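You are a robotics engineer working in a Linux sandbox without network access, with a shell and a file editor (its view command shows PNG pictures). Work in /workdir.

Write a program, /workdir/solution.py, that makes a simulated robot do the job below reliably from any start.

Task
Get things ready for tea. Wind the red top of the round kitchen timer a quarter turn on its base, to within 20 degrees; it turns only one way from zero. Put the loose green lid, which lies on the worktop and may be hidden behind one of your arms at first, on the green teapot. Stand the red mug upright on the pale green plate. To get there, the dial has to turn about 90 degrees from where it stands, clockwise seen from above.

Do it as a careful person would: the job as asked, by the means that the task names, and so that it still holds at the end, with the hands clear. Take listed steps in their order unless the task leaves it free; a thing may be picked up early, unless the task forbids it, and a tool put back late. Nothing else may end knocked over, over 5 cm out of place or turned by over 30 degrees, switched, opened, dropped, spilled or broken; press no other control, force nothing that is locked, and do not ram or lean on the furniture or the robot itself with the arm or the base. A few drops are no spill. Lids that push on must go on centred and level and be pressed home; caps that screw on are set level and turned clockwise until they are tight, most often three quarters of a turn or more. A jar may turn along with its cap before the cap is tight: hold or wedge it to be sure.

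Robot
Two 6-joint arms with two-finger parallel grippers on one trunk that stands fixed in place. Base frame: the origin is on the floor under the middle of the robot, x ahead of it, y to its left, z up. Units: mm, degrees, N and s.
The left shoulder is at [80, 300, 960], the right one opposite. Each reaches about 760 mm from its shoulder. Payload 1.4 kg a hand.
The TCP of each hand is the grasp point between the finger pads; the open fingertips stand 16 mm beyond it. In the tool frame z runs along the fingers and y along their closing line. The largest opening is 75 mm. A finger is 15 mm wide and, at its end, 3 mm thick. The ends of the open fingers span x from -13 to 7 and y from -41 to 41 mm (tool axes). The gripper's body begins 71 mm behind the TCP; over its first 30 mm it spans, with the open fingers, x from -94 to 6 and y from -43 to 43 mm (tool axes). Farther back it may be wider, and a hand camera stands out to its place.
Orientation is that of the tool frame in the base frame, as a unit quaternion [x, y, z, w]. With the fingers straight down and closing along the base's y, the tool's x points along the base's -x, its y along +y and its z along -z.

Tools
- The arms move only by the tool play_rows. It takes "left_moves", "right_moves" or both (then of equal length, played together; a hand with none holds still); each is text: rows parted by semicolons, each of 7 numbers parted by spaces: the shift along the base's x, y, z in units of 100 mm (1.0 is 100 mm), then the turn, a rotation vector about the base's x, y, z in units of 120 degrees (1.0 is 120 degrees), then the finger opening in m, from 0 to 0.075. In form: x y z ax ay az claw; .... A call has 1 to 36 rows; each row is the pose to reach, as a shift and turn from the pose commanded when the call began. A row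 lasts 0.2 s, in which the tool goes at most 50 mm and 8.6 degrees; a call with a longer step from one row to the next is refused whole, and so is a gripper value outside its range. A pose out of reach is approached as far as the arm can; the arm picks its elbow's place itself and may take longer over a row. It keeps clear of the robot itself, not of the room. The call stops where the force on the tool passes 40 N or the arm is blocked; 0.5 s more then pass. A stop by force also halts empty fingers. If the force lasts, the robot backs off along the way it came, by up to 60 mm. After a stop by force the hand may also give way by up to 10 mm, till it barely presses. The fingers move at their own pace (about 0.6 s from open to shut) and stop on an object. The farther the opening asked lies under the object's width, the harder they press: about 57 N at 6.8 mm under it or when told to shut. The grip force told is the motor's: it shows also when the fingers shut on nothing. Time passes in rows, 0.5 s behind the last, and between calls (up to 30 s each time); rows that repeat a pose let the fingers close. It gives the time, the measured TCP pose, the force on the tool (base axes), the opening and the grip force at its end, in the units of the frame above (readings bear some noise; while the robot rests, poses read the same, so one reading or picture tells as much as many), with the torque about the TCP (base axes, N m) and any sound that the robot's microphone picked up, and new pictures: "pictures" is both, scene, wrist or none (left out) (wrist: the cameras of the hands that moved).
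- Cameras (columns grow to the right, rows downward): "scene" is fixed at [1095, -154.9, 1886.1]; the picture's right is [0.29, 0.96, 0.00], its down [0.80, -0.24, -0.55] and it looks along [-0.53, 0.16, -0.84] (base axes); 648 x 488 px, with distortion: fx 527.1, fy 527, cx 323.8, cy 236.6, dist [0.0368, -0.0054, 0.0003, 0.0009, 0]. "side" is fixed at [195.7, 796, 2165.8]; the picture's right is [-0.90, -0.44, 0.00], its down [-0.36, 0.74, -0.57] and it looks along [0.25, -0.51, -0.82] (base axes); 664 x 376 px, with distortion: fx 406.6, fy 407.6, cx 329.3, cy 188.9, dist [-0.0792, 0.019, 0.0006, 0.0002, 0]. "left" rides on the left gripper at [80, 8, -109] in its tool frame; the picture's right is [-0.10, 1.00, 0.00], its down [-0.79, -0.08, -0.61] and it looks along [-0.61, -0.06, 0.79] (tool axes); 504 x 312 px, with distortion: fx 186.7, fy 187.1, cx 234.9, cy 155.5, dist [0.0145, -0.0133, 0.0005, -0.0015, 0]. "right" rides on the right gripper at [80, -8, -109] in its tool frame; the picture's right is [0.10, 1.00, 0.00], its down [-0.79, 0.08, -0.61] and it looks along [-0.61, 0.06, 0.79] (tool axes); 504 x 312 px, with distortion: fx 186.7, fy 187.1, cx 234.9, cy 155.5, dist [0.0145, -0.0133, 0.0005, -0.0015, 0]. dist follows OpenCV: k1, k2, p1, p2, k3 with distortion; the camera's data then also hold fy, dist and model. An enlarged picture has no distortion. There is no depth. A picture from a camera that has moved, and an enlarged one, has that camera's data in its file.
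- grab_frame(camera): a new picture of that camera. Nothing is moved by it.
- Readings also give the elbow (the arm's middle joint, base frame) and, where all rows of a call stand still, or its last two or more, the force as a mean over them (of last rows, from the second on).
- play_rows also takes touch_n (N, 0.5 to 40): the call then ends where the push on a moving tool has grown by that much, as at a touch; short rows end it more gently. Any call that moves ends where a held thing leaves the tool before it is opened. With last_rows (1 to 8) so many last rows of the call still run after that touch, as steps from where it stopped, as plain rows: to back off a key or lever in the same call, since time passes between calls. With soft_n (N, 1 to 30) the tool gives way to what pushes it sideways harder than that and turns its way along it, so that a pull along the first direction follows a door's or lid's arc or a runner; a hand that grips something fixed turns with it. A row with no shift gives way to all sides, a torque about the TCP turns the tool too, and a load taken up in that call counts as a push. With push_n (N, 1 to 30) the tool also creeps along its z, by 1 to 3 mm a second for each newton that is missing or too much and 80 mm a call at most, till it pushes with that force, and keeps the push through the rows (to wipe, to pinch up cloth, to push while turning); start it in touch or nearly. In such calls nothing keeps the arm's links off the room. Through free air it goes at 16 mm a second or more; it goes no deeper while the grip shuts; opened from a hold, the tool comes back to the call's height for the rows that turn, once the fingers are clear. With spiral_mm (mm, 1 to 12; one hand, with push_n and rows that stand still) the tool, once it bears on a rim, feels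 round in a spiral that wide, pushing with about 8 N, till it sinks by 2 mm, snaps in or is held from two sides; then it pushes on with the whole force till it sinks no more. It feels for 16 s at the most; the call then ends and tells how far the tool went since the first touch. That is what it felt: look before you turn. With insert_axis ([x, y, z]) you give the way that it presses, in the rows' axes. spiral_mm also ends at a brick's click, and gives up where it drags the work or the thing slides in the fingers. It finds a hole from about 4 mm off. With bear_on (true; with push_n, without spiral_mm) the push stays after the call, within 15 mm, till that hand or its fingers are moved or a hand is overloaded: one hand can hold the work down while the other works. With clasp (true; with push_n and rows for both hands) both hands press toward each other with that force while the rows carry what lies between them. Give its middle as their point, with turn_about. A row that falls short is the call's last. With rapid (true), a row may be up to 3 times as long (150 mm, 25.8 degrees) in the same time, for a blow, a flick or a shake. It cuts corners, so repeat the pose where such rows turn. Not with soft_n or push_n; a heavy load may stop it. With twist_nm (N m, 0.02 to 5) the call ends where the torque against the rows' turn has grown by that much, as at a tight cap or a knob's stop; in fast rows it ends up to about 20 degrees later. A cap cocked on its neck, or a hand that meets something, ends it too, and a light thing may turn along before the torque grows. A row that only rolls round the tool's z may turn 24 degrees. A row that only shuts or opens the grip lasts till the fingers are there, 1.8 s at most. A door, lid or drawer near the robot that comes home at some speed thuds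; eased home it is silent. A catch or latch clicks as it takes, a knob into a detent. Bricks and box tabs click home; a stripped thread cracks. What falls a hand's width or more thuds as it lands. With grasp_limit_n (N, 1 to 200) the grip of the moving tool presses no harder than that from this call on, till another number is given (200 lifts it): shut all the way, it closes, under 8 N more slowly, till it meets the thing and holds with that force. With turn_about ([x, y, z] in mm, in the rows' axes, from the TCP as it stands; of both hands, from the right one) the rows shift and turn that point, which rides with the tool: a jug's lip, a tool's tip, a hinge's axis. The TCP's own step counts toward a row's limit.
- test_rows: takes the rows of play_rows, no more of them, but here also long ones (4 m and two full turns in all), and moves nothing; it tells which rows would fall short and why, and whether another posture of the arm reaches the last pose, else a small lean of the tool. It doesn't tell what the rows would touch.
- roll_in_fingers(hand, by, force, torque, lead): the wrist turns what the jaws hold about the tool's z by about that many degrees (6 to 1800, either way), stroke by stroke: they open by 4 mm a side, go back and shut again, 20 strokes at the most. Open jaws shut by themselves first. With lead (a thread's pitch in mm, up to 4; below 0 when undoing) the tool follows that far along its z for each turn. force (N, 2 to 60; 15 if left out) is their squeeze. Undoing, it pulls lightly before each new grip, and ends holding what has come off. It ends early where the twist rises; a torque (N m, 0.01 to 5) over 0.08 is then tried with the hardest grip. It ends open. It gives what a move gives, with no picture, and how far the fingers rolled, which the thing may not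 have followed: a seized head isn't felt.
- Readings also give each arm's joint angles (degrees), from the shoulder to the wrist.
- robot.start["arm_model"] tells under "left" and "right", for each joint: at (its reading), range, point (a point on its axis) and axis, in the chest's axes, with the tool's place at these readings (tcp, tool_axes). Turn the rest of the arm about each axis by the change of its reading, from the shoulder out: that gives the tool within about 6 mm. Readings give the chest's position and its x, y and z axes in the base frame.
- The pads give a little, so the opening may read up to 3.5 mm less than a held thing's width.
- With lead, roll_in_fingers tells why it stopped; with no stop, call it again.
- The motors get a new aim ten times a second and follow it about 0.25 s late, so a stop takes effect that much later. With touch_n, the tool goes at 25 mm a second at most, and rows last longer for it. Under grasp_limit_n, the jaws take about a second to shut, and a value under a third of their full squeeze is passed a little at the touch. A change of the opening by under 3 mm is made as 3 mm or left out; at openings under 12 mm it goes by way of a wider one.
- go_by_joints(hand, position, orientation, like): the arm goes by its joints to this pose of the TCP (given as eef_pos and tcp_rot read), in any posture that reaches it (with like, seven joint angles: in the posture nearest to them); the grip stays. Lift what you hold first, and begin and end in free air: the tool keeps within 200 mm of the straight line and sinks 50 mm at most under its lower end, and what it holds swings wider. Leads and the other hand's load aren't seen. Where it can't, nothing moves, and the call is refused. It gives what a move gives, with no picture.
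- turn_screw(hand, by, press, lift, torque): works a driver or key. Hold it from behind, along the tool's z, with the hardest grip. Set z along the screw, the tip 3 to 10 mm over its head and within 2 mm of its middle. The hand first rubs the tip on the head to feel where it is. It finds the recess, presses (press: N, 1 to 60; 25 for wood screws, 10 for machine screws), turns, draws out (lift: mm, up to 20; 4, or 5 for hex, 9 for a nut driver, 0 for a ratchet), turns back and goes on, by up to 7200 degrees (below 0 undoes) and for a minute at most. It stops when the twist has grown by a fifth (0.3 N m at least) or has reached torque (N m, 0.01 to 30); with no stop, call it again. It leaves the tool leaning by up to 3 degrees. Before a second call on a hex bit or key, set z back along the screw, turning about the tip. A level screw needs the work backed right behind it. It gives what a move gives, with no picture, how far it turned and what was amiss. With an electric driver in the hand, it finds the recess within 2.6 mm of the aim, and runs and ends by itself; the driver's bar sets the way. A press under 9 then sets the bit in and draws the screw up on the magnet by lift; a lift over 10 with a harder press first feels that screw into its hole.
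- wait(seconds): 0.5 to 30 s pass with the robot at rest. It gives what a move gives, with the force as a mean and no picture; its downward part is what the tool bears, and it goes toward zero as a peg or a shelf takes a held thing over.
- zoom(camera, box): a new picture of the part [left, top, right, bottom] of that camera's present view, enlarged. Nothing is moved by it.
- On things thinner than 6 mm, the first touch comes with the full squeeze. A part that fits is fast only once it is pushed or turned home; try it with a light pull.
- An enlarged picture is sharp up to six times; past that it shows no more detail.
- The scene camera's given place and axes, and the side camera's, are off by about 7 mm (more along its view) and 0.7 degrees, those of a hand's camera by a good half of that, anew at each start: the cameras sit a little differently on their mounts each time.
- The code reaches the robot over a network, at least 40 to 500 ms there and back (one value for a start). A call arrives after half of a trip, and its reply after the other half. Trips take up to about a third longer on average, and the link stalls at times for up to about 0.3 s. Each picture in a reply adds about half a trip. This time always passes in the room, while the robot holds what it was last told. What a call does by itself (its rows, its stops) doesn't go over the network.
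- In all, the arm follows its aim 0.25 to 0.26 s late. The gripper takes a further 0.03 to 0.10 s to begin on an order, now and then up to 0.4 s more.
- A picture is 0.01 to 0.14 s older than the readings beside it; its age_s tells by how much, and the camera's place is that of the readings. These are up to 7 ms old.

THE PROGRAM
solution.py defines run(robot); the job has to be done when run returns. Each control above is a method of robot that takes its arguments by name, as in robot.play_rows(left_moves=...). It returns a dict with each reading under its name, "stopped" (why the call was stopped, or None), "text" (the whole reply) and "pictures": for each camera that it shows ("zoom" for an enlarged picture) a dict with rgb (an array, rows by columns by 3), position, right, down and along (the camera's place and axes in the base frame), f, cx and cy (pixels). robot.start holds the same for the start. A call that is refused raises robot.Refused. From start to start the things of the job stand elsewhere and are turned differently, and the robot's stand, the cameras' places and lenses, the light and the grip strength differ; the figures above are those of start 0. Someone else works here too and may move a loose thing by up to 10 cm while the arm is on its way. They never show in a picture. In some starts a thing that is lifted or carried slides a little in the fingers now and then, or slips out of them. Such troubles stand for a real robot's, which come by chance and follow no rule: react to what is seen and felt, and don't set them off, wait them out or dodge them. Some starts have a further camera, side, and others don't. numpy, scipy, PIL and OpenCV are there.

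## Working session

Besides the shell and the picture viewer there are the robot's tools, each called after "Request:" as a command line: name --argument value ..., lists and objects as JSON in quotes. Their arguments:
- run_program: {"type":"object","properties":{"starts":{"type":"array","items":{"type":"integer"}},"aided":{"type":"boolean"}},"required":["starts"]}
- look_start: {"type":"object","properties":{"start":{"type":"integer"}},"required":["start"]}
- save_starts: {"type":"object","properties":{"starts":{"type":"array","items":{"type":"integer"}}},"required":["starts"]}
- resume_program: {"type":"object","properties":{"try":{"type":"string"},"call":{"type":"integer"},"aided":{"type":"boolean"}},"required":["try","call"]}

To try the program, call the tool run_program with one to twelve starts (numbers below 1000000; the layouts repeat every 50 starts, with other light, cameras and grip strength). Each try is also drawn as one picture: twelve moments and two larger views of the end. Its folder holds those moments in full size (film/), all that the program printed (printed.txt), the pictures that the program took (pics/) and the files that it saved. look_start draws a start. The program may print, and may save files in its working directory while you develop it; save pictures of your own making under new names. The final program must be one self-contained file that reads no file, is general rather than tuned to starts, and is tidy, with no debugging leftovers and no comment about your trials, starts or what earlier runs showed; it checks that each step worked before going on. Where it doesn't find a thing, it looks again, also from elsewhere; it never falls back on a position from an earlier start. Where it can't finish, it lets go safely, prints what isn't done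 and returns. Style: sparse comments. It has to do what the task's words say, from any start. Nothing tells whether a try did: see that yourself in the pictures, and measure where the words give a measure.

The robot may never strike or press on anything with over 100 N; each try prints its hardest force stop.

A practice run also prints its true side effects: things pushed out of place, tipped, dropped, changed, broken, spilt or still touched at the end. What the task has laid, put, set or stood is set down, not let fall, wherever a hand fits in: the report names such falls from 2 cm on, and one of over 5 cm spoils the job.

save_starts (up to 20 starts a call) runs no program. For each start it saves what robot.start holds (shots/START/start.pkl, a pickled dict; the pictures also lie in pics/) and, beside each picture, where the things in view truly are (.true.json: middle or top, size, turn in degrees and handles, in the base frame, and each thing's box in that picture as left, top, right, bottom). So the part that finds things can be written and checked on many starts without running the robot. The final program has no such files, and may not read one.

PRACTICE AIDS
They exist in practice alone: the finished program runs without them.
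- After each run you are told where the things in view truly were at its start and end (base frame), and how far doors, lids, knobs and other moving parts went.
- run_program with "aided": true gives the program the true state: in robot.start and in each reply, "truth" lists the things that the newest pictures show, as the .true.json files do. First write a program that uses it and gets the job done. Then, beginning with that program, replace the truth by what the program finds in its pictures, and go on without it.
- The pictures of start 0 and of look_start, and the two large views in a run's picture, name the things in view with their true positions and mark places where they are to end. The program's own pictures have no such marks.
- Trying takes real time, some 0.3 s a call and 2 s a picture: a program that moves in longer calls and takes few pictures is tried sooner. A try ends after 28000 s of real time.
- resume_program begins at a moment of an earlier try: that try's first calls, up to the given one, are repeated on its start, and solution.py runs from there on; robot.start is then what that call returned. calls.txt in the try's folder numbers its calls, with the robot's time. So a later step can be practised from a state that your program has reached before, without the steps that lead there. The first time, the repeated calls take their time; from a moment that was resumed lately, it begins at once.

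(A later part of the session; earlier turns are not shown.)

```bash
cd /workdir && cat src/f_job.py; cat dev_shim.py; cat build.sh
```

```text
RUN_DOWN = 0.103  # degrees a second
WIND_TO, WOUND_ENOUGH, STILL_WOUND = 103.0, 94.0, 79.0
SEARCHED = (380.0, -640.0), (800.0, 680.0)


class Dial:
    """How far the timer is wound, by the numbers on its top and the red mark on its base."""

    def __init__(self):
        self.zero = np.zeros(360)  # for each bearing, what speaks for the top's zero pointing there
        self.wound, self.clock = 0, None
        self.stroke = 0.0  # made since the last reading
        self.unchecked = 0  # turned since the mark was last seen, so the base may have gone along

    def now(self, clock):
        return max(self.wound - RUN_DOWN * (clock - self.clock), 0.0) if self.clock else 0.0

    def mark(self):
        return self.zero.argmax() + self.wound

    def read(self, sights, clock):
        """Take in views with their fits."""
        def widened(evidence):
            return gaussian_filter1d(maximum_filter1d(evidence, 5, mode="wrap"), 1.5, mode="wrap")

        if not sights:
            return
        numbers = sum(widened(np.maximum(read_dial(*sight), 0.0) ** 2) for sight in sights)
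        mark = np.max([read_mark(*sight) for sight in sights], 0)
        if not self.wound + self.stroke:
            self.zero += numbers + widened(0.5 * (mark > 0.25))
        else:
            turns = range(int(self.now(clock) - self.wound) - 5, int(self.stroke) + 8)
            turned = max(turns, key=lambda t: (np.roll(self.zero, -t) + numbers).max())
            self.zero = np.roll(self.zero, -turned) + numbers
            self.wound, self.unchecked = self.wound + turned, self.unchecked + int(self.stroke)
            slips = np.arange(-8, self.unchecked + 10)
            shown = mark[(self.mark() - slips) % 360]
            if shown.max() > 0.25:
                self.wound, self.unchecked = max(self.wound - slips[shown.argmax()], 0), 0
        self.stroke, self.clock = 0.0, clock


class Job:
    def __init__(self, robot):
        self.robot, self.scene, self.dial = robot, Camera(robot, "scene"), Dial()
        self.arms = [Arm(robot, side) for side in ("left", "right")]
        self.things, self.held, self.working, self.ticking = {}, None, None, False

    def clock(self):
        return max(arm.clock for arm in self.arms)

    # Finding and measuring

    def confirm(self, camera, name, place):
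        """The thing, if an enlarged picture shows it standing near this place."""
        shape = SHAPES[name]
        view = camera.close_up(shape.points + place, 60 if len(shape.handle) else 30)
        fit = locate(view, shape, place, UPRIGHT, (15, 0, 15), 0.01 if camera is self.scene else 4)
        if fit.support < shape.enough or fit.score < 0.3 or abs(fit.pos[2] - WORKTOP) > 60:
            return None
        ray = fit.pos + shape.middle - view.eye
        thing = Thing(np.r_[(fit.pos + ray * (WORKTOP - fit.pos[2]) / ray[2])[:2], WORKTOP])
        if len(shape.handle):
            thing.handle += read_handle(view, shape, fit)
        return thing

    def survey(self, camera):
        """Look for the things that are missing, and follow those that have moved. Tells whether any has."""
        view, moved = camera.whole(), False
        for name, shape in SHAPES.items():
            old = self.things.get(name)
            if self.held and self.held.name == name or old and (camera is not self.scene or not old.on_worktop):
                continue
            for place, score in likely_places(view, shape, *((old.seen[:2] - 125, old.seen[:2] + 125) if old else SEARCHED)):
                if old and (flat(place - old.seen) < 12 + shape.radius / 20 or score < 0.35):
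                    break
                thing = self.confirm(camera, name, place)
                if thing and old and flat(thing.pos - old.seen) < 10:
                    break
                if thing:
                    self.things[name], moved = thing, moved or bool(old)
                    break
        return moved

    def find(self, *names):
        """Make sure that these things are known: if need be the hands' cameras search the worktop."""
        for arm, yaw in itertools.product(self.arms[::1 if "mug" in names else -1], (0.0, 40.0, -40.0)):
            if all(name in self.things for name in names):
                return
            if self.held:
                break
            self.use(arm)
            self.travel(arm, arm.reach(arm.points[0] * [1, 1, 0] + 370 * heading(yaw) + 1110 * UP, hand_rot(yaw, 28))[0][0])
            self.survey(self.scene)
            self.survey(arm.camera)
        for name in names:
            if name not in self.things:
                raise Trouble(f"the {name} can't be found")

    def sight(self, arm, shape, pos, rot=UPRIGHT, window=(36, 27, 36), tilt=4.0):
        """An enlarged view of a thing from the hand, and its fit there or None."""
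        view = arm.camera.close_up(shape.framed @ rot.T + pos, min(window[0], 26) if window[0] < 60 else 200)
        if self.held and shape is not CARGO[self.held.name].lifted:
            view.hide(placed(*self.held.pose(), CARGO[self.held.name].lifted.points)[0], 3.0)
        fit = locate(view, shape, pos, rot, window, tilt)
        faint = shape is SHAPES["lid"] and pos[2] > WORKTOP + 50  # green on green
        return view, fit if fit.support >= shape.enough - 0.22 * faint and fit.score > 0.25 else None

    def look(self, arm, name):
        """Measure a thing from the hand, and bring the arm's pose into line with it."""
        thing, shape = self.things[name], SHAPES[name]
        last, yaw = thing.pos, thing.yaw
        for _ in range(6):
            view, fit = self.sight(arm, shape, last)
            if fit is None:
                view, fit = self.sight(arm, shape, last, window=(120, 20, 120))
            if fit is None:
                del self.things[name]
                raise Trouble(f"the {name} isn't where it was")
            if np.linalg.norm(fit.pos - last) < 6 + shape.radius / 20:
                break
            last = fit.pos
            arm.wait()
        if name == "mug":
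            thing.handle += read_handle(view, shape, fit)
        if name == "pot":
            below = fit.pos + fit.rot @ POT_MOUTH.middle - POT_MOUTH.middle
            mouth = fit_outline(view, POT_MOUTH, below, UPRIGHT, [8, 8, 8, 1.5, 1.5])
            shape, fit = (POT_MOUTH, mouth) if mouth.support > POT_MOUTH.enough else (shape, fit)
        off = arm.learn(fit.pos + fit.rot @ shape.middle, fit.rot[:, 2], thing.pos + shape.middle, 1 if thing.on_worktop else 8)
        if off is not None:
            thing.pos = thing.pos + off
        if off is not None or abs(wrap(thing.yaw - yaw)) > 25:
            raise Outdated(f"the {name} keeps moving")
        return view, fit

    def check_hold(self):
        """Measure how the thing sits in the fingers."""
        held, cargo = self.held, CARGO[self.held.name]
        if not held.gripped():
            raise Trouble(f"the {held.name} has left the fingers")
        fit = self.sight(held.arm, cargo.lifted, *held.pose(), window=(9, 12, 12), tilt=8.0)[1]
        if fit:
            held.set(fit.pos, fit.rot)

    # Moving

    def bulk(self, arm):
        """Points on the hand and on what it holds."""
        points = hand_points(arm.opening)
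        return np.vstack([points, CARGO[self.held.name].bulk @ self.held.rot.T + self.held.pos]) if self.held else points

    def travel(self, arm, goal):
        room, step = (24.0, 26.0) if self.held else (32.0 + 1.5 * arm.astray(arm.forward(goal)[0][0]), 42.0)
        arm.play(plan_route(arm, goal, self.bulk(arm), obstacles(self.things), room, step))

    def park(self, arm):
        self.travel(arm, arm.reach(np.array([300.0, arm.points[0][1], 1115.0]), hand_rot(0, 55))[0][0])

    def use(self, arm):
        """Only one arm at a time is over the worktop."""
        if self.working not in (None, arm):
            self.park(self.working)
        self.working = arm

    def home_in(self, arm, name, pos, rot, above):
        """Bring the open fingers down around a thing, by way of a roomy pose. Returns the views of it on the way."""
        def margin():
            return arm.reach([pos, hover], rot)[1].min()

        hover = pos + above * UP
        planned, thing = margin(), self.things[name]
        self.use(arm)
        self.travel(arm, plan_vantage(arm, self.things, name, hover, rot))
        if self.survey(self.scene):
            raise Outdated("things keep moving")
        sights = [self.look(arm, name)]
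        if margin() < np.clip(planned - 3, 0.3, 5):
            raise Outdated(f"the {name} is hard to reach")
        for part in (0.6, 1.0) if np.linalg.norm(arm.pose()[0] - hover) > 100 else (1.0,):
            arm.go(hover, rot, part=part)
            sights.append(self.look(arm, name))
        if flat(arm.pose()[0] - pos) > 3:
            arm.settle(hover, rot)
            sights.append(self.look(arm, name))
        arm.settle(pos, rot, step=10.0)
        fit = self.sight(arm, SHAPES[name], thing.pos, window=(9, 9, 12))[1]
        if not fit or flat(fit.pos - thing.pos) > 5:
            self.look(arm, name)
            arm.settle(pos, rot)
        return sights

    def withdraw(self):
        """Take the working hand up from where it is, and let go unless it still carries something."""
        arm = self.working
        if not self.held and not arm.opening:
            arm.grip(OPEN if arm.width > 30 else 44.0)
        pos, rot = arm.pose()
        if clearance(pos, rot, self.bulk(arm), obstacles(self.things))[0] < 20:
            arm.rise(40.0)
        if arm.adrift:
            arm.take_up(arm.q)

    # The steps

    def wind_timer(self):
        for _ in range(20):
            self.find("timer")
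            if self.dial.now(self.clock()) >= WOUND_ENOUGH:
                self.find_mark()
                self.ticking = self.dial.wound >= WOUND_ENOUGH - 5
                if self.ticking:
                    return
            wound = self.dial.now(self.clock())
            arm, pitch, yaw, size = plan_stroke(self.arms, self.things, WIND_TO - wound)
            pos = self.things["timer"].pos + grip_offset("timer", yaw, pitch)
            if arm.opening != OPEN:
                arm.grip(OPEN)
            self.dial.read(self.home_in(arm, "timer", pos, hand_rot(yaw, pitch), 32.0) + self.dial_from_afar(), self.clock())
            size = min(size, WIND_TO - self.dial.wound)
            if size > 3:
                self.stroke(arm, yaw, pitch, size)
            arm.rise(34.0)
            self.dial.read([self.look(arm, "timer")] + self.dial_from_afar(), self.clock())
        raise Trouble("the dial doesn't follow the fingers")

    def find_mark(self):
        """If the mark on the base has been out of sight, look for it from afar and from other sides."""
        if self.dial.unchecked:
            self.use(None)
            self.dial.read(self.dial_from_afar(), self.clock())
        for slip in (10, 70):
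            peek = self.dial.unchecked and plan_peek(self.arms, self.things, self.dial.mark() - slip)
            if peek:
                self.use(peek[0])
                self.travel(*peek)
                self.dial.read([self.look(peek[0], "timer")], self.clock())

    def keep_wound(self):
        if self.ticking and self.dial.now(self.clock()) < STILL_WOUND:
            self.ticking = False
            self.attempt(self.wind_timer)

    def dial_from_afar(self):
        shape, place = SHAPES["timer"], self.things["timer"].seen
        view = self.scene.close_up(shape.framed + place, 24)
        fit = locate(view, shape, place, UPRIGHT, (15, 0, 15), 0.01)
        return [(view, fit)] if fit.support > 0.5 else []

    def stroke(self, arm, yaw, pitch, size):
        """Turn the dial clockwise, bearing down on it so that the base stays."""
        arm.grip(0.0, grasp_limit_n=20)
        if not 54 < arm.width < 66:
            raise Trouble("the fingers missed the dial")
        share = np.r_[np.zeros(6), ease(size / 2.5)[:, 0], np.ones(5)]
        press = np.r_[np.linspace(0, 1, 7)[1:], np.ones(len(share) - 10), np.linspace(1, 0, 5)[1:]]
        (pos, rot), offset, turns = arm.pose(), grip_offset("timer", yaw, pitch), turn(np.outer(share, -size * UP))
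        path, margin = arm.solve(pos - offset + turns @ offset, turns @ rot, arm.q)
        if margin.min() < 0:
            raise Trouble("the stroke is out of reach")
        self.dial.stroke = size
        arm.play(path, arm.give(path, 10.0 * press, -0.05 * press))
        arm.grip(OPEN)

    def take(self, name):
        cargo, thing = CARGO[name], self.things[name]
        arm, pitch, yaw, side = plan_take(self.arms, self.things, name)
        if arm.opening != cargo.opening:
            arm.grip(cargo.opening)
        self.home_in(arm, name, thing.pos + grip_offset(name, yaw, pitch, side), hand_rot(yaw, pitch), cargo.above)
        arm.grip(0.0, grasp_limit_n=cargo.squeeze)
        self.held, arm.load = Held(name, arm, self.things.pop(name).pos), cargo.weight
        if not self.held.gripped():
            raise Trouble(f"the fingers missed the {name}")
        shift, (pos, rot) = plan_slide(arm, self.things, thing.pos, SHAPES[name].radius), arm.pose()
        if shift.any():
            arm.go(pos + shift + 6 * UP, rot, step=8.0)
        arm.rise(30.0, step=10.0)
        self.check_hold()

    def put(self, seat, base=None):
        """Set what is held on a seat, which may be that of another thing, let go and rise."""
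        held, arm, cargo = self.held, self.held.arm, CARGO[self.held.name]
        yaw, tips = plan_put(arm, self.things, held.name, held.grasp(), seat), np.arange(12.0)

        def over(height):
            pos, rot = put_pose(seat + height * UP, yaw, tips, held.grasp())
            k = (np.maximum(4.5 - arm.reach(pos, rot)[1], 0) + 0.1 * tips).argmin()
            return pos[k], rot[k]

        self.travel(arm, arm.reach(*over(OVER_SEAT + 3))[0][0])
        if self.survey(self.scene):
            raise Outdated("things keep moving")
        for k in range(6 if base else 0):
            self.check_hold()
            self.look(arm, base)
            if k and flat(held.pose()[0] - seat) < cargo.play / 4:
                break
            arm.settle(*over(OVER_SEAT - 3), step=15.0)
        arm.set_down(*over(-1.0))
        if not held.gripped() or not -7 < held.pose()[0][2] - seat[2] < 4:
            self.check_hold()
            if not -7 < held.pose()[0][2] - seat[2] < 4 + 0.7 * tilt_of(held.pose()[1]):
                raise Trouble(f"the {held.name} doesn't come down on its place")
        arm.load = 0.0
        arm.go(*arm.pose())
        arm.grip(cargo.opening)
        self.things[held.name], self.held = Thing(seat), None
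        arm.rise(cargo.above)

    def sits(self, name):
        """Whether a thing just let go stands level on its seat."""
        shape, seat = SHAPES[name], self.things[name].pos
        view, fit = self.sight(self.working, shape, seat, window=(24, 15, 24), tilt=6.0)
        if not fit:
            return False
        cocked = [locate(view, shape, seat + 4 * (heading(a) + UP), turn(7 * heading(a - 90)), (6, 6, 6), 6.0)
                  for a in range(0, 360, 90)]
        fit = max([fit] + cocked, key=Fit.worth)
        return flat(fit.pos - seat) < CARGO[name].play + 2 and abs(fit.pos[2] - seat[2]) < 5 and tilt_of(fit.rot) < CARGO[name].lean

    def move_onto(self, name):
        base = CARGO[name].base
        if not self.held:
            self.keep_wound()
            self.find(name, base)
            self.take(name)
        self.find(base)
        self.put(seat_of(name, self.things), base)
        if not self.sits(name):
            raise Trouble(f"the {name} doesn't sit right on the {base}")

    def let_go(self):
        """Set down what is still held: where it came from, or else right below."""
        if self.held:
            for place in self.held.origin, self.held.pose()[0] * [1, 1, 0] + WORKTOP * UP:
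                self.attempt(lambda: self.held and self.put(place))
        if self.held:
            self.held, self.working.load = None, 0.0
            self.attempt(self.withdraw)

    def prepare(self):
        """Lift both hands clear of the worktop and out of the scene camera's way."""
        for arm in self.arms:
            pos, rot = arm.pose()
            arm.go(np.array([pos[0] - 30, pos[1], max(pos[2] + 10, WORKTOP + 100)]), turn(-15 * rot[:, 1]) @ rot)
            arm.take_up(arm.reach(np.array([300.0, arm.points[0][1], 1115.0]), hand_rot(0, 55))[0][0])
            arm.camera.calibrate()
        self.survey(self.scene)

    def attempt(self, step, *args):
        """Try a step till it is done. Returns None, or what is wrong."""
        wrong, failures = None, 0.0
        while failures < 4:
            try:
                if wrong:
                    self.recover(wrong)
                return step(*args)
            except (Trouble, self.robot.Refused) as trouble:
                wrong, failures = trouble, failures + (0.4 if isinstance(trouble, Outdated) else 1)
        return wrong

    def recover(self, trouble):
        """Get clear and look again. A lost thing that isn't on the worktop is first sought on its seat."""
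        lost = self.held.name if self.held and not self.held.gripped() else None
        if lost:
            self.held, self.working.load = None, 0.0
        if self.working:
            self.withdraw()
        if isinstance(trouble, Outdated) and not lost:
            return
        if self.working and not self.held:
            self.park(self.working)
        self.survey(self.scene)
        if lost and lost not in self.things and CARGO[lost].base in self.things:
            self.things[lost] = Thing(seat_of(lost, self.things))


class Held:
    """A thing in a hand's fingers, with its pose in the tool frame."""

    def __init__(self, name, arm, origin):
        self.name, self.arm, self.origin = name, arm, origin
        self.set(origin, UPRIGHT)

    def set(self, pos, rot):
        tool_pos, tool_rot = self.arm.pose()
        self.pos, self.rot = (pos - tool_pos) @ tool_rot, tool_rot.T @ rot

    def pose(self):
        tool_pos, tool_rot = self.arm.pose()
        return tool_pos + tool_rot @ self.pos, tool_rot @ self.rot

    def grasp(self):
        return self.pos, self.rot[:, 2]

    def gripped(self):
        low, high = CARGO[self.name].widths
        return low < self.arm.width < high


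def run(robot):
    job = Job(robot)
    job.attempt(job.prepare)
    steps = {"the timer is not wound": [job.wind_timer], "the lid is not on the teapot": [job.move_onto, "lid"],
             "the mug is not on the plate": [job.move_onto, "mug"]}
    wrong = {}
    for words in 2 * list(steps):  # a step that has failed may work once the others have made room
        if wrong.get(words, True):
            wrong[words] = job.attempt(*steps[words])
            job.let_go()
    job.keep_wound()
    job.attempt(job.use, None)
    for words, why in wrong.items():
        if why:
            print(f"Not done: {words}: {why}")


import pickle, time, traceback
np.set_printoptions(precision=1, suppress=True, linewidth=200)
OUT = open('trace.txt', 'w'); SIGHTS = []; MOVES = []
def say(*a): print(*a, file=OUT, flush=True)
class Logged:
    def __init__(s, robot):
        s.r = robot; s.start = robot.start; s.Refused = robot.Refused; s.n = 0; s.last = robot.start; s.pic = None
        s.T = {t['name']: t for t in robot.start.get('truth', [])}; s.fresh = set()
    def __getattr__(s, name):
        def call(**k):
            r = getattr(s.r, name)(**k); s.n += 1
            if 'clock' in r: s.last = r
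            for p in r.get('pictures', {}).values(): s.pic = p
            for t in r.get('truth', []):
                o = s.T.get(t['name'])
                if o and t['name'] in NAMES.values() and np.linalg.norm(np.subtract(o['centre'], t['centre'])) > 1.5 and not (JOB[0].held and NAMES[JOB[0].held.name] == t['name']):
                    say('      TRUTH moved', t['name'], o['centre'], t['centre'], t.get('yaw'), t.get('tilt'))
                s.T[t['name']] = t
            extra = {a: b for a, b in r.items() if 'sound' in a or 'hear' in a or 'microphone' in a}
            if extra or r.get('stopped'): say('      !!', s.n, name, r.get('stopped'), extra)
            return r
        return call
NAMES = {'timer': 'kitchen timer', 'lid': 'teapot lid', 'pot': 'teapot', 'mug': 'mug', 'plate': 'side plate'}
JOB = []; LAST = [0]
def truth(name):
    t = JOB[0].robot.T.get(NAMES[name])
    if not t: return np.full(3, np.nan)
    c = np.array(t['centre']) + {'pot': 3, 'mug': -19}.get(name, 0) * heading(t['yaw']); c[2] -= t['size'][2] / 2
    return c
def tr(name):
    t = JOB[0].robot.T.get(NAMES[name], {}); return f"{truth(name)} yaw {t.get('yaw')} tilt {t.get('tilt')}"
def hook(cls, name):
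    def deco(f):
        old = getattr(cls, name) if not isinstance(cls, dict) else cls[name]
        new = lambda *a, **k: f(old, *a, **k)
        if isinstance(cls, dict): cls[name] = new
        else: setattr(cls, name, new)
    return deco
def stamp(): return '%3d %5.1f' % (JOB[0].robot.n, JOB[0].robot.last['clock'])
@hook(Job, '__init__')
def _(old, s, r): JOB.append(s); old(s, r)
@hook(Arm, 'play')
def _(old, s, path, lead=0.0, wiggle=False):
    q0, p0 = s.q, s.pose()[0]; old(s, path, lead, wiggle); p = s.forward(path[-1])[0][0]
    MOVES.append((s.side, q0, path, s.aim.copy(), s.q.copy(), s.load, wiggle))
    say(stamp(), '  play', s.side[0], len(path), 'by', p - p0, 'err', s.pose()[0] - p, 'q', s.q.round(), 'F', np.array(JOB[0].robot.last[s.side + '_force']), 'W' if wiggle else '', '%.1f' % s.load if s.load else '')
@hook(Arm, 'grip')
def _(old, s, o, **k): old(s, o, **k); say(stamp(), '  grip', o, '->', s.width, JOB[0].robot.last[s.side + '_finger_force'])
@hook(HandCamera, 'calibrate')
def _(old, s): ok = old(s); say(stamp(), 'mount', s.name, ok, s.mount); return ok
@hook(globals(), 'locate')
def _(old, view, shape, pos, rot, window, tilt):
    fit = old(view, shape, pos, rot, window, tilt); J = JOB[0]; name = next((k for k, v in SHAPES.items() if v is shape), 'lifted' if shape is LIFTED_LID else 'fingers')
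    SIGHTS.append(dict(n=J.robot.n, name=name, rgb=view.rgb.astype(np.uint8), eye=view.eye, axes=view.axes, f=view.f, centre=view.centre, dist=view.dist, clear=view.clear,
                       args=(pos, rot, window, tilt), fit=(fit.pos, fit.rot, fit.support, fit.score), T=dict(J.robot.T), held=J.held and J.held.name,
                       arm=J.working and (J.working.side, J.working.pose(), J.working.q, J.working.width)))
    say(stamp(), '  see', name, 'far' if tilt < .1 else 'wrist', 'off', fit.pos - pos, 'tilt', turn_of(fit.rot @ rot.T)[:2], 'sup %.2f score %.2f' % (fit.support, fit.score), 'WIDE' if window[0] > 60 else '')
    return fit
@hook(Job, 'confirm')
def _(old, s, camera, name, place):
    t = old(s, camera, name, place)
    say(stamp(), 'confirm', camera.name, name, place, t and (t.pos - truth(name), t.yaw, round(t.handle.max(), 2)), '| true', tr(name)); return t
@hook(Job, 'check_hold')
def _(old, s):
    old(s); h = s.held; b = CARGO[h.name].base
    if b in s.things: say(stamp(), '  hold', h.pos, 'tilt %.1f' % tilt_of(h.pose()[1]), 'to seat', h.pose()[0] - seat_of(h.name, s.things), '| true', truth(h.name) - truth(b) - CARGO[h.name].seat * UP, s.robot.T.get(NAMES[h.name], {}).get('tilt'))
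@hook(Job, 'look')
def _(old, s, arm, name):
    r = old(s, arm, name); h = s.held
    if h: say(stamp(), '  look: to seat', h.pose()[0] - seat_of(h.name, s.things), '| true', truth(h.name) - truth(name) - CARGO[h.name].seat * UP, s.robot.T.get(NAMES[h.name], {}).get('tilt'), 'sup %.2f' % r[1].support)
    return r
@hook(Dial, 'read')
def _(old, s, sights, clock):
    old(s, sights, clock); T = JOB[0].robot.T
    say(stamp(), 'DIAL', s.wound, 'zero', s.zero.argmax(), 'unchecked', s.unchecked, 'marks', np.array([read_mark(*x).max() for x in sights]), '| true', T.get('dial', {}).get('now'), 'base', T.get('kitchen timer', {}).get('yaw'))
for _n in ('plan_stroke', 'plan_take', 'plan_put', 'plan_slide'):
    @hook(globals(), _n)
    def _(old, *a):
        r = old(*a); t = old.__name__, [getattr(v, 'side', None) or round(float(v), 1) for v in (r if isinstance(r, tuple) else np.atleast_1d(r))]
        if LAST[0] != t: say(stamp(), *t); LAST[0] = t
        return r
@hook(Job, 'sits')
def _(old, s, name):
    r = old(s, name); b = CARGO[name].base
    say(stamp(), 'SITS', name, r, '| true', truth(name) - truth(b) - CARGO[name].seat * UP, s.robot.T.get(NAMES[name], {}).get('tilt')); return r
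@hook(Job, 'recover')
def _(old, s, t): say(stamp(), 'RECOVER', type(t).__name__, t); print('recover', t); old(s, t)
_run = run
def run(robot):
    r = Logged(robot)
    try: _run(r)
    except Exception: say(traceback.format_exc()); raise
    finally:
        say(stamp(), 'END', *[k + ' ' + tr(k) for k in NAMES], r.T.get('dial', {}).get('now'))
        pickle.dump(SIGHTS, open('sights.pkl', 'wb')); pickle.dump(MOVES, open('moves.pkl', 'wb'))
cd /workdir; if [ "$1" = final ]; then cat src/[a-f]_*.py > solution.py; else cat src/[a-f]_*.py dev_shim.py > solution.py; fi; python -m py_compile solution.py
```

Request:
run_program --starts '[16,36,7,27,1,2,3,5]' --aided true

```text
start 16: the program ran to its end; ended at 164 s after 117 calls; force stops 0; side effects: none; picture: runs/028_start16/film.png
truly, at the start (base frame, mm): dial middle [439.0, -40.0, 948.0], turned to 0.0 degrees (shut 0.0, open 355.0); teapot lid middle [480.0, -447.0, 920.0], turned -6.0 degrees; teapot middle [448.0, -243.0, 959.0], turned -70.0 degrees; mug middle [495.0, 155.0, 947.0], turned -103.0 degrees; side plate middle [461.0, 381.0, 910.0], turned -51.0 degrees; kitchen timer middle [439.0, -40.0, 917.0], turned -41.0 degrees
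truly, at the end (base frame, mm): dial middle [439.0, -40.0, 948.0], turned to 89.1 degrees (shut 0.0, open 355.0); teapot lid middle [452.0, -246.0, 1029.0], turned 20.0 degrees; teapot middle [448.0, -243.0, 959.0], turned -70.0 degrees; mug middle [466.0, 369.0, 954.0], turned -77.0 degrees; side plate middle [461.0, 381.0, 910.0], turned -51.0 degrees; kitchen timer middle [439.0, -40.0, 917.0], turned -43.0 degrees; sponge middle [675.0, -229.0, 914.0]
truly, parts that move: dial turns from 0 (shut) to 355 (open) degrees: 0 at the start, 0 to 99.4 on the way, 89.1 at the end; spray rocker turns from 12 (shut) to 0 (open) degrees: 0 at the start, 0 to 0 on the way, 0 at the end; spray head slides from 0 (shut) to 150 (open) mm: -0 at the start, -0 to -0 on the way, -0 at the end; pause button slides from 3 (shut) to 0 (open) mm: -0 at the start, -0 to -0 on the way, -0 at the end; strainer knob slides from 0 (shut) to 4 (open) mm: 0 at the start, 0 to 0 on the way, 0 at the end; toaster browning dial turns from 0 (shut) to 250 (open) degrees: 100 at the start, 100 to 100 on the way, 100 at the end; toaster cancel button slides from 0 (shut) to 2 (open) mm: -0 at the start, -0 to -0 on the way, -0 at the end

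start 36: the program ran to its end; ended at 242 s after 117 calls; force stops 0; side effects: none; picture: runs/028_start36/film.png
truly, at the start (base frame, mm): dial middle [611.0, 28.0, 948.0], turned to 0.0 degrees (shut 0.0, open 355.0); teapot lid middle [697.0, -378.0, 920.0], turned -47.0 degrees; teapot middle [656.0, -180.0, 959.0], turned 31.0 degrees; mug middle [629.0, 162.0, 947.0], turned 146.0 degrees; side plate middle [615.0, 457.0, 910.0], turned 111.0 degrees; kitchen timer middle [611.0, 28.0, 917.0], turned 18.0 degrees
truly, at the end (base frame, mm): dial middle [608.0, 27.0, 948.0], turned to 81.6 degrees (shut 0.0, open 355.0); teapot lid middle [662.0, -178.0, 1029.0], turned -29.0 degrees; teapot middle [656.0, -180.0, 959.0], turned 31.0 degrees; mug middle [599.0, 452.0, 954.0], turned -167.0 degrees; side plate middle [615.0, 457.0, 910.0], turned 111.0 degrees
truly, parts that move: dial turns from 0 (shut) to 355 (open) degrees: 0 at the start, 0 to 99.2 on the way, 81.6 at the end; spray rocker turns from 12 (shut) to 0 (open) degrees: 0 at the start, 0 to 0 on the way, 0 at the end; spray head slides from 0 (shut) to 150 (open) mm: -0 at the start, -0 to -0 on the way, -0 at the end; pause button slides from 3 (shut) to 0 (open) mm: -0 at the start, -0 to -0 on the way, -0 at the end; toaster browning dial turns from 0 (shut) to 250 (open) degrees: 100 at the start, 100 to 100 on the way, 100 at the end

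start 7: the program ran to its end; ended at 357 s after 207 calls; force stops 0; side effects: none; picture: runs/028_start7/film.png
truly, at the start (base frame, mm): dial middle [629.0, 95.0, 948.0], turned to 0.0 degrees (shut 0.0, open 355.0); teapot lid middle [655.0, -402.0, 920.0], turned 81.0 degrees; teapot middle [617.0, -184.0, 959.0], turned -18.0 degrees; mug middle [570.0, 200.0, 947.0], turned -178.0 degrees; side plate middle [619.0, 381.0, 910.0], turned 95.0 degrees; kitchen timer middle [629.0, 95.0, 917.0], turned -84.0 degrees
truly, at the end (base frame, mm): dial middle [616.0, 109.0, 948.0], turned to 85.8 degrees (shut 0.0, open 355.0); teapot lid middle [622.0, -184.0, 1029.0], turned 102.0 degrees; teapot middle [617.0, -184.0, 959.0], turned -18.0 degrees; mug middle [606.0, 371.0, 954.0], turned -139.0 degrees; side plate middle [619.0, 381.0, 910.0], turned 95.0 degrees; kitchen timer middle [616.0, 109.0, 917.0], turned -93.0 degrees
truly, parts that move: dial turns from 0 (shut) to 355 (open) degrees: 0 at the start, 0 to 98.9 on the way, 85.8 at the end; spray rocker turns from 12 (shut) to 0 (open) degrees: 0 at the start, 0 to 0 on the way, 0 at the end; spray head slides from 0 (shut) to 150 (open) mm: -0 at the start, -0 to -0 on the way, -0 at the end; toaster browning dial turns from 0 (shut) to 250 (open) degrees: 100 at the start, 100 to 100 on the way, 100 at the end
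recover things keep moving
recover the timer is hard to reach
recover things keep moving

start 27: the program ran to its end; ended at 148 s after 128 calls; force stops 0; side effects: none; picture: runs/028_start27/film.png
truly, at the start (base frame, mm): dial middle [560.0, 136.0, 948.0], turned to 0.0 degrees (shut 0.0, open 355.0); teapot lid middle [714.0, -403.0, 920.0], turned -101.0 degrees; teapot middle [642.0, -161.0, 959.0], turned -107.0 degrees; mug middle [666.0, 135.0, 947.0], turned 98.0 degrees; side plate middle [647.0, 449.0, 910.0], turned -25.0 degrees; kitchen timer middle [560.0, 136.0, 917.0], turned -20.0 degrees
truly, at the end (base frame, mm): dial middle [565.0, 132.0, 948.0], turned to 90.2 degrees (shut 0.0, open 355.0); teapot lid middle [714.0, -403.0, 920.0], turned -101.0 degrees; teapot middle [642.0, -161.0, 959.0], turned -107.0 degrees; mug middle [666.0, 135.0, 947.0], turned 98.0 degrees; side plate middle [647.0, 449.0, 910.0], turned -25.0 degrees; kitchen timer middle [565.0, 132.0, 917.0], turned -27.0 degrees
truly, parts that move: dial turns from 0 (shut) to 355 (open) degrees: 0 at the start, 0 to 96.2 on the way, 90.2 at the end; spray rocker turns from 12 (shut) to 0 (open) degrees: 0 at the start, 0 to 0 on the way, 0 at the end; spray head slides from 0 (shut) to 150 (open) mm: -0 at the start, -0 to -0 on the way, -0 at the end
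recover the timer is hard to reach
recover the timer keeps moving
recover no hand can take the lid to its place
recover no hand can take the lid to its place
recover no hand can take the lid to its place
recover no hand can take the mug to its place
recover no hand can take the mug to its place
recover no hand can take the mug to its place
recover no hand can take the lid to its place
recover no hand can take the lid to its place
recover no hand can take the lid to its place
recover no hand can take the mug to its place
recover no hand can take the mug to its place
recover no hand can take the mug to its place
Not done: the lid is not on the teapot: no hand can take the lid to its place
Not done: the mug is not on the plate: no hand can take the mug to its place

start 1: the program ran to its end; ended at 165 s after 115 calls; force stops 0; side effects: none; picture: runs/028_start1/film.png
truly, at the start (base frame, mm): dial middle [530.0, -64.0, 948.0], turned to 0.0 degrees (shut 0.0, open 355.0); teapot lid middle [565.0, -491.0, 920.0], turned 46.0 degrees; teapot middle [492.0, -256.0, 959.0], turned -137.0 degrees; mug middle [502.0, 68.0, 947.0], turned -33.0 degrees; side plate middle [445.0, 397.0, 910.0], turned 79.0 degrees; kitchen timer middle [530.0, -64.0, 917.0], turned 82.0 degrees; sponge middle [725.0, -284.0, 914.0]
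truly, at the end (base frame, mm): dial middle [529.0, -64.0, 948.0], turned to 91.5 degrees (shut 0.0, open 355.0); teapot lid middle [491.0, -259.0, 1029.0], turned 73.0 degrees; teapot middle [492.0, -256.0, 959.0], turned -137.0 degrees; mug middle [465.0, 398.0, 954.0], turned 0.0 degrees; side plate middle [445.0, 397.0, 910.0], turned 79.0 degrees; kitchen timer middle [529.0, -64.0, 917.0], turned 80.0 degrees
truly, parts that move: dial turns from 0 (shut) to 355 (open) degrees: 0 at the start, 0 to 100.3 on the way, 91.5 at the end; spray rocker turns from 12 (shut) to 0 (open) degrees: 0 at the start, 0 to 0 on the way, 0 at the end; spray head slides from 0 (shut) to 150 (open) mm: -0 at the start, -0 to -0 on the way, -0 at the end; pause button slides from 3 (shut) to 0 (open) mm: -0 at the start, -0 to -0 on the way, -0 at the end; strainer knob slides from 0 (shut) to 4 (open) mm: 0 at the start, 0 to 0 on the way, 0 at the end; toaster browning dial turns from 0 (shut) to 250 (open) degrees: 100 at the start, 100 to 100 on the way, 100 at the end; top drawer slides from 0 (shut) to 475 (open) mm: 0 at the start, 0 to 0 on the way, 0 at the end

start 2: the program ran to its end; ended at 260 s after 118 calls; force stops 0; side effects: none; picture: runs/028_start2/film.png
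truly, at the start (base frame, mm): dial middle [536.0, 157.0, 948.0], turned to 0.0 degrees (shut 0.0, open 355.0); teapot lid middle [664.0, -357.0, 920.0], turned -98.0 degrees; teapot middle [637.0, -90.0, 959.0], turned 110.0 degrees; mug middle [655.0, 222.0, 947.0], turned 93.0 degrees; side plate middle [580.0, 471.0, 910.0], turned 163.0 degrees; kitchen timer middle [536.0, 157.0, 917.0], turned 28.0 degrees
truly, at the end (base frame, mm): dial middle [539.0, 155.0, 948.0], turned to 80.7 degrees (shut 0.0, open 355.0); teapot lid middle [635.0, -87.0, 1029.0], turned -72.0 degrees; teapot middle [637.0, -90.0, 959.0], turned 109.0 degrees; mug middle [571.0, 484.0, 954.0], turned 129.0 degrees; side plate middle [580.0, 471.0, 910.0], turned 163.0 degrees; kitchen timer middle [539.0, 155.0, 917.0], turned 25.0 degrees
truly, parts that move: dial turns from 0 (shut) to 355 (open) degrees: 0 at the start, 0 to 98.6 on the way, 80.7 at the end; spray rocker turns from 12 (shut) to 0 (open) degrees: 0 at the start, 0 to 0 on the way, 0 at the end; spray head slides from 0 (shut) to 150 (open) mm: -0 at the start, -0 to -0 on the way, -0 at the end; pause button slides from 3 (shut) to 0 (open) mm: -0 at the start, -0 to -0 on the way, -0 at the end; strainer knob slides from 0 (shut) to 4 (open) mm: 0 at the start, 0 to 0 on the way, 0 at the end
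recover the mug keeps moving
recover things keep moving

start 3: the program ran to its end; ended at 179 s after 113 calls; force stops 0; side effects: none; picture: runs/028_start3/film.png
truly, at the start (base frame, mm): dial middle [536.0, -22.0, 948.0], turned to 0.0 degrees (shut 0.0, open 355.0); teapot lid middle [629.0, -451.0, 920.0], turned -88.0 degrees; teapot middle [558.0, -215.0, 959.0], turned -143.0 degrees; mug middle [664.0, 183.0, 947.0], turned -85.0 degrees; side plate middle [589.0, 430.0, 910.0], turned 23.0 degrees; kitchen timer middle [536.0, -22.0, 917.0], turned -119.0 degrees
truly, at the end (base frame, mm): dial middle [536.0, -21.0, 948.0], turned to 88.0 degrees (shut 0.0, open 355.0); teapot lid middle [557.0, -216.0, 1029.0], turned -67.0 degrees; teapot middle [558.0, -215.0, 959.0], turned -143.0 degrees; mug middle [591.0, 415.0, 954.0], turned -78.0 degrees; side plate middle [589.0, 430.0, 910.0], turned 23.0 degrees; kitchen timer middle [536.0, -21.0, 917.0], turned -120.0 degrees
truly, parts that move: dial turns from 0 (shut) to 355 (open) degrees: 0 at the start, 0 to 99.9 on the way, 88 at the end; spray rocker turns from 12 (shut) to 0 (open) degrees: 0 at the start, 0 to 0 on the way, 0 at the end; spray head slides from 0 (shut) to 150 (open) mm: -0 at the start, -0 to -0 on the way, -0 at the end; pause button slides from 3 (shut) to 0 (open) mm: -0 at the start, -0 to -0 on the way, -0 at the end; strainer knob slides from 0 (shut) to 4 (open) mm: 0 at the start, 0 to 0 on the way, 0 at the end; tap spout turns from -29 (shut) to 75 (open) degrees: -29.3 at the start, -29.3 to -29.3 on the way, -29.3 at the end; toaster browning dial turns from 0 (shut) to 250 (open) degrees: 100 at the start, 100 to 100 on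 the way, 100 at the end; toaster cancel button slides from 0 (shut) to 2 (open) mm: -0 at the start, -0 to -0 on the way, -0 at the end
recover the lid keeps moving
recover things keep moving

start 5: the program ran to its end; ended at 246 s after 130 calls; force stops 0; side effects: none; picture: runs/028_start5/film.png
truly, at the start (base frame, mm): dial middle [567.0, 38.0, 948.0], turned to 0.0 degrees (shut 0.0, open 355.0); teapot lid middle [647.0, -376.0, 920.0], turned 28.0 degrees; teapot middle [569.0, -154.0, 959.0], turned 131.0 degrees; mug middle [572.0, 162.0, 947.0], turned -61.0 degrees; side plate middle [559.0, 393.0, 910.0], turned -102.0 degrees; kitchen timer middle [567.0, 38.0, 917.0], turned -3.0 degrees; sponge middle [825.0, -199.0, 914.0]
truly, at the end (base frame, mm): dial middle [568.0, 36.0, 948.0], turned to 83.1 degrees (shut 0.0, open 355.0); teapot lid middle [569.0, -149.0, 1029.0], turned 51.0 degrees; teapot middle [569.0, -154.0, 959.0], turned 131.0 degrees; mug middle [571.0, 382.0, 954.0], turned -47.0 degrees; side plate middle [559.0, 393.0, 910.0], turned -102.0 degrees; kitchen timer middle [568.0, 36.0, 917.0], turned -7.0 degrees
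truly, parts that move: dial turns from 0 (shut) to 355 (open) degrees: 0 at the start, 0 to 97.2 on the way, 83.1 at the end; spray rocker turns from 12 (shut) to 0 (open) degrees: 0 at the start, 0 to 0 on the way, 0 at the end; spray head slides from 0 (shut) to 150 (open) mm: -0 at the start, -0 to -0 on the way, -0 at the end; pause button slides from 3 (shut) to 0 (open) mm: -0 at the start, -0 to -0 on the way, -0 at the end
recover the timer is hard to reach
```

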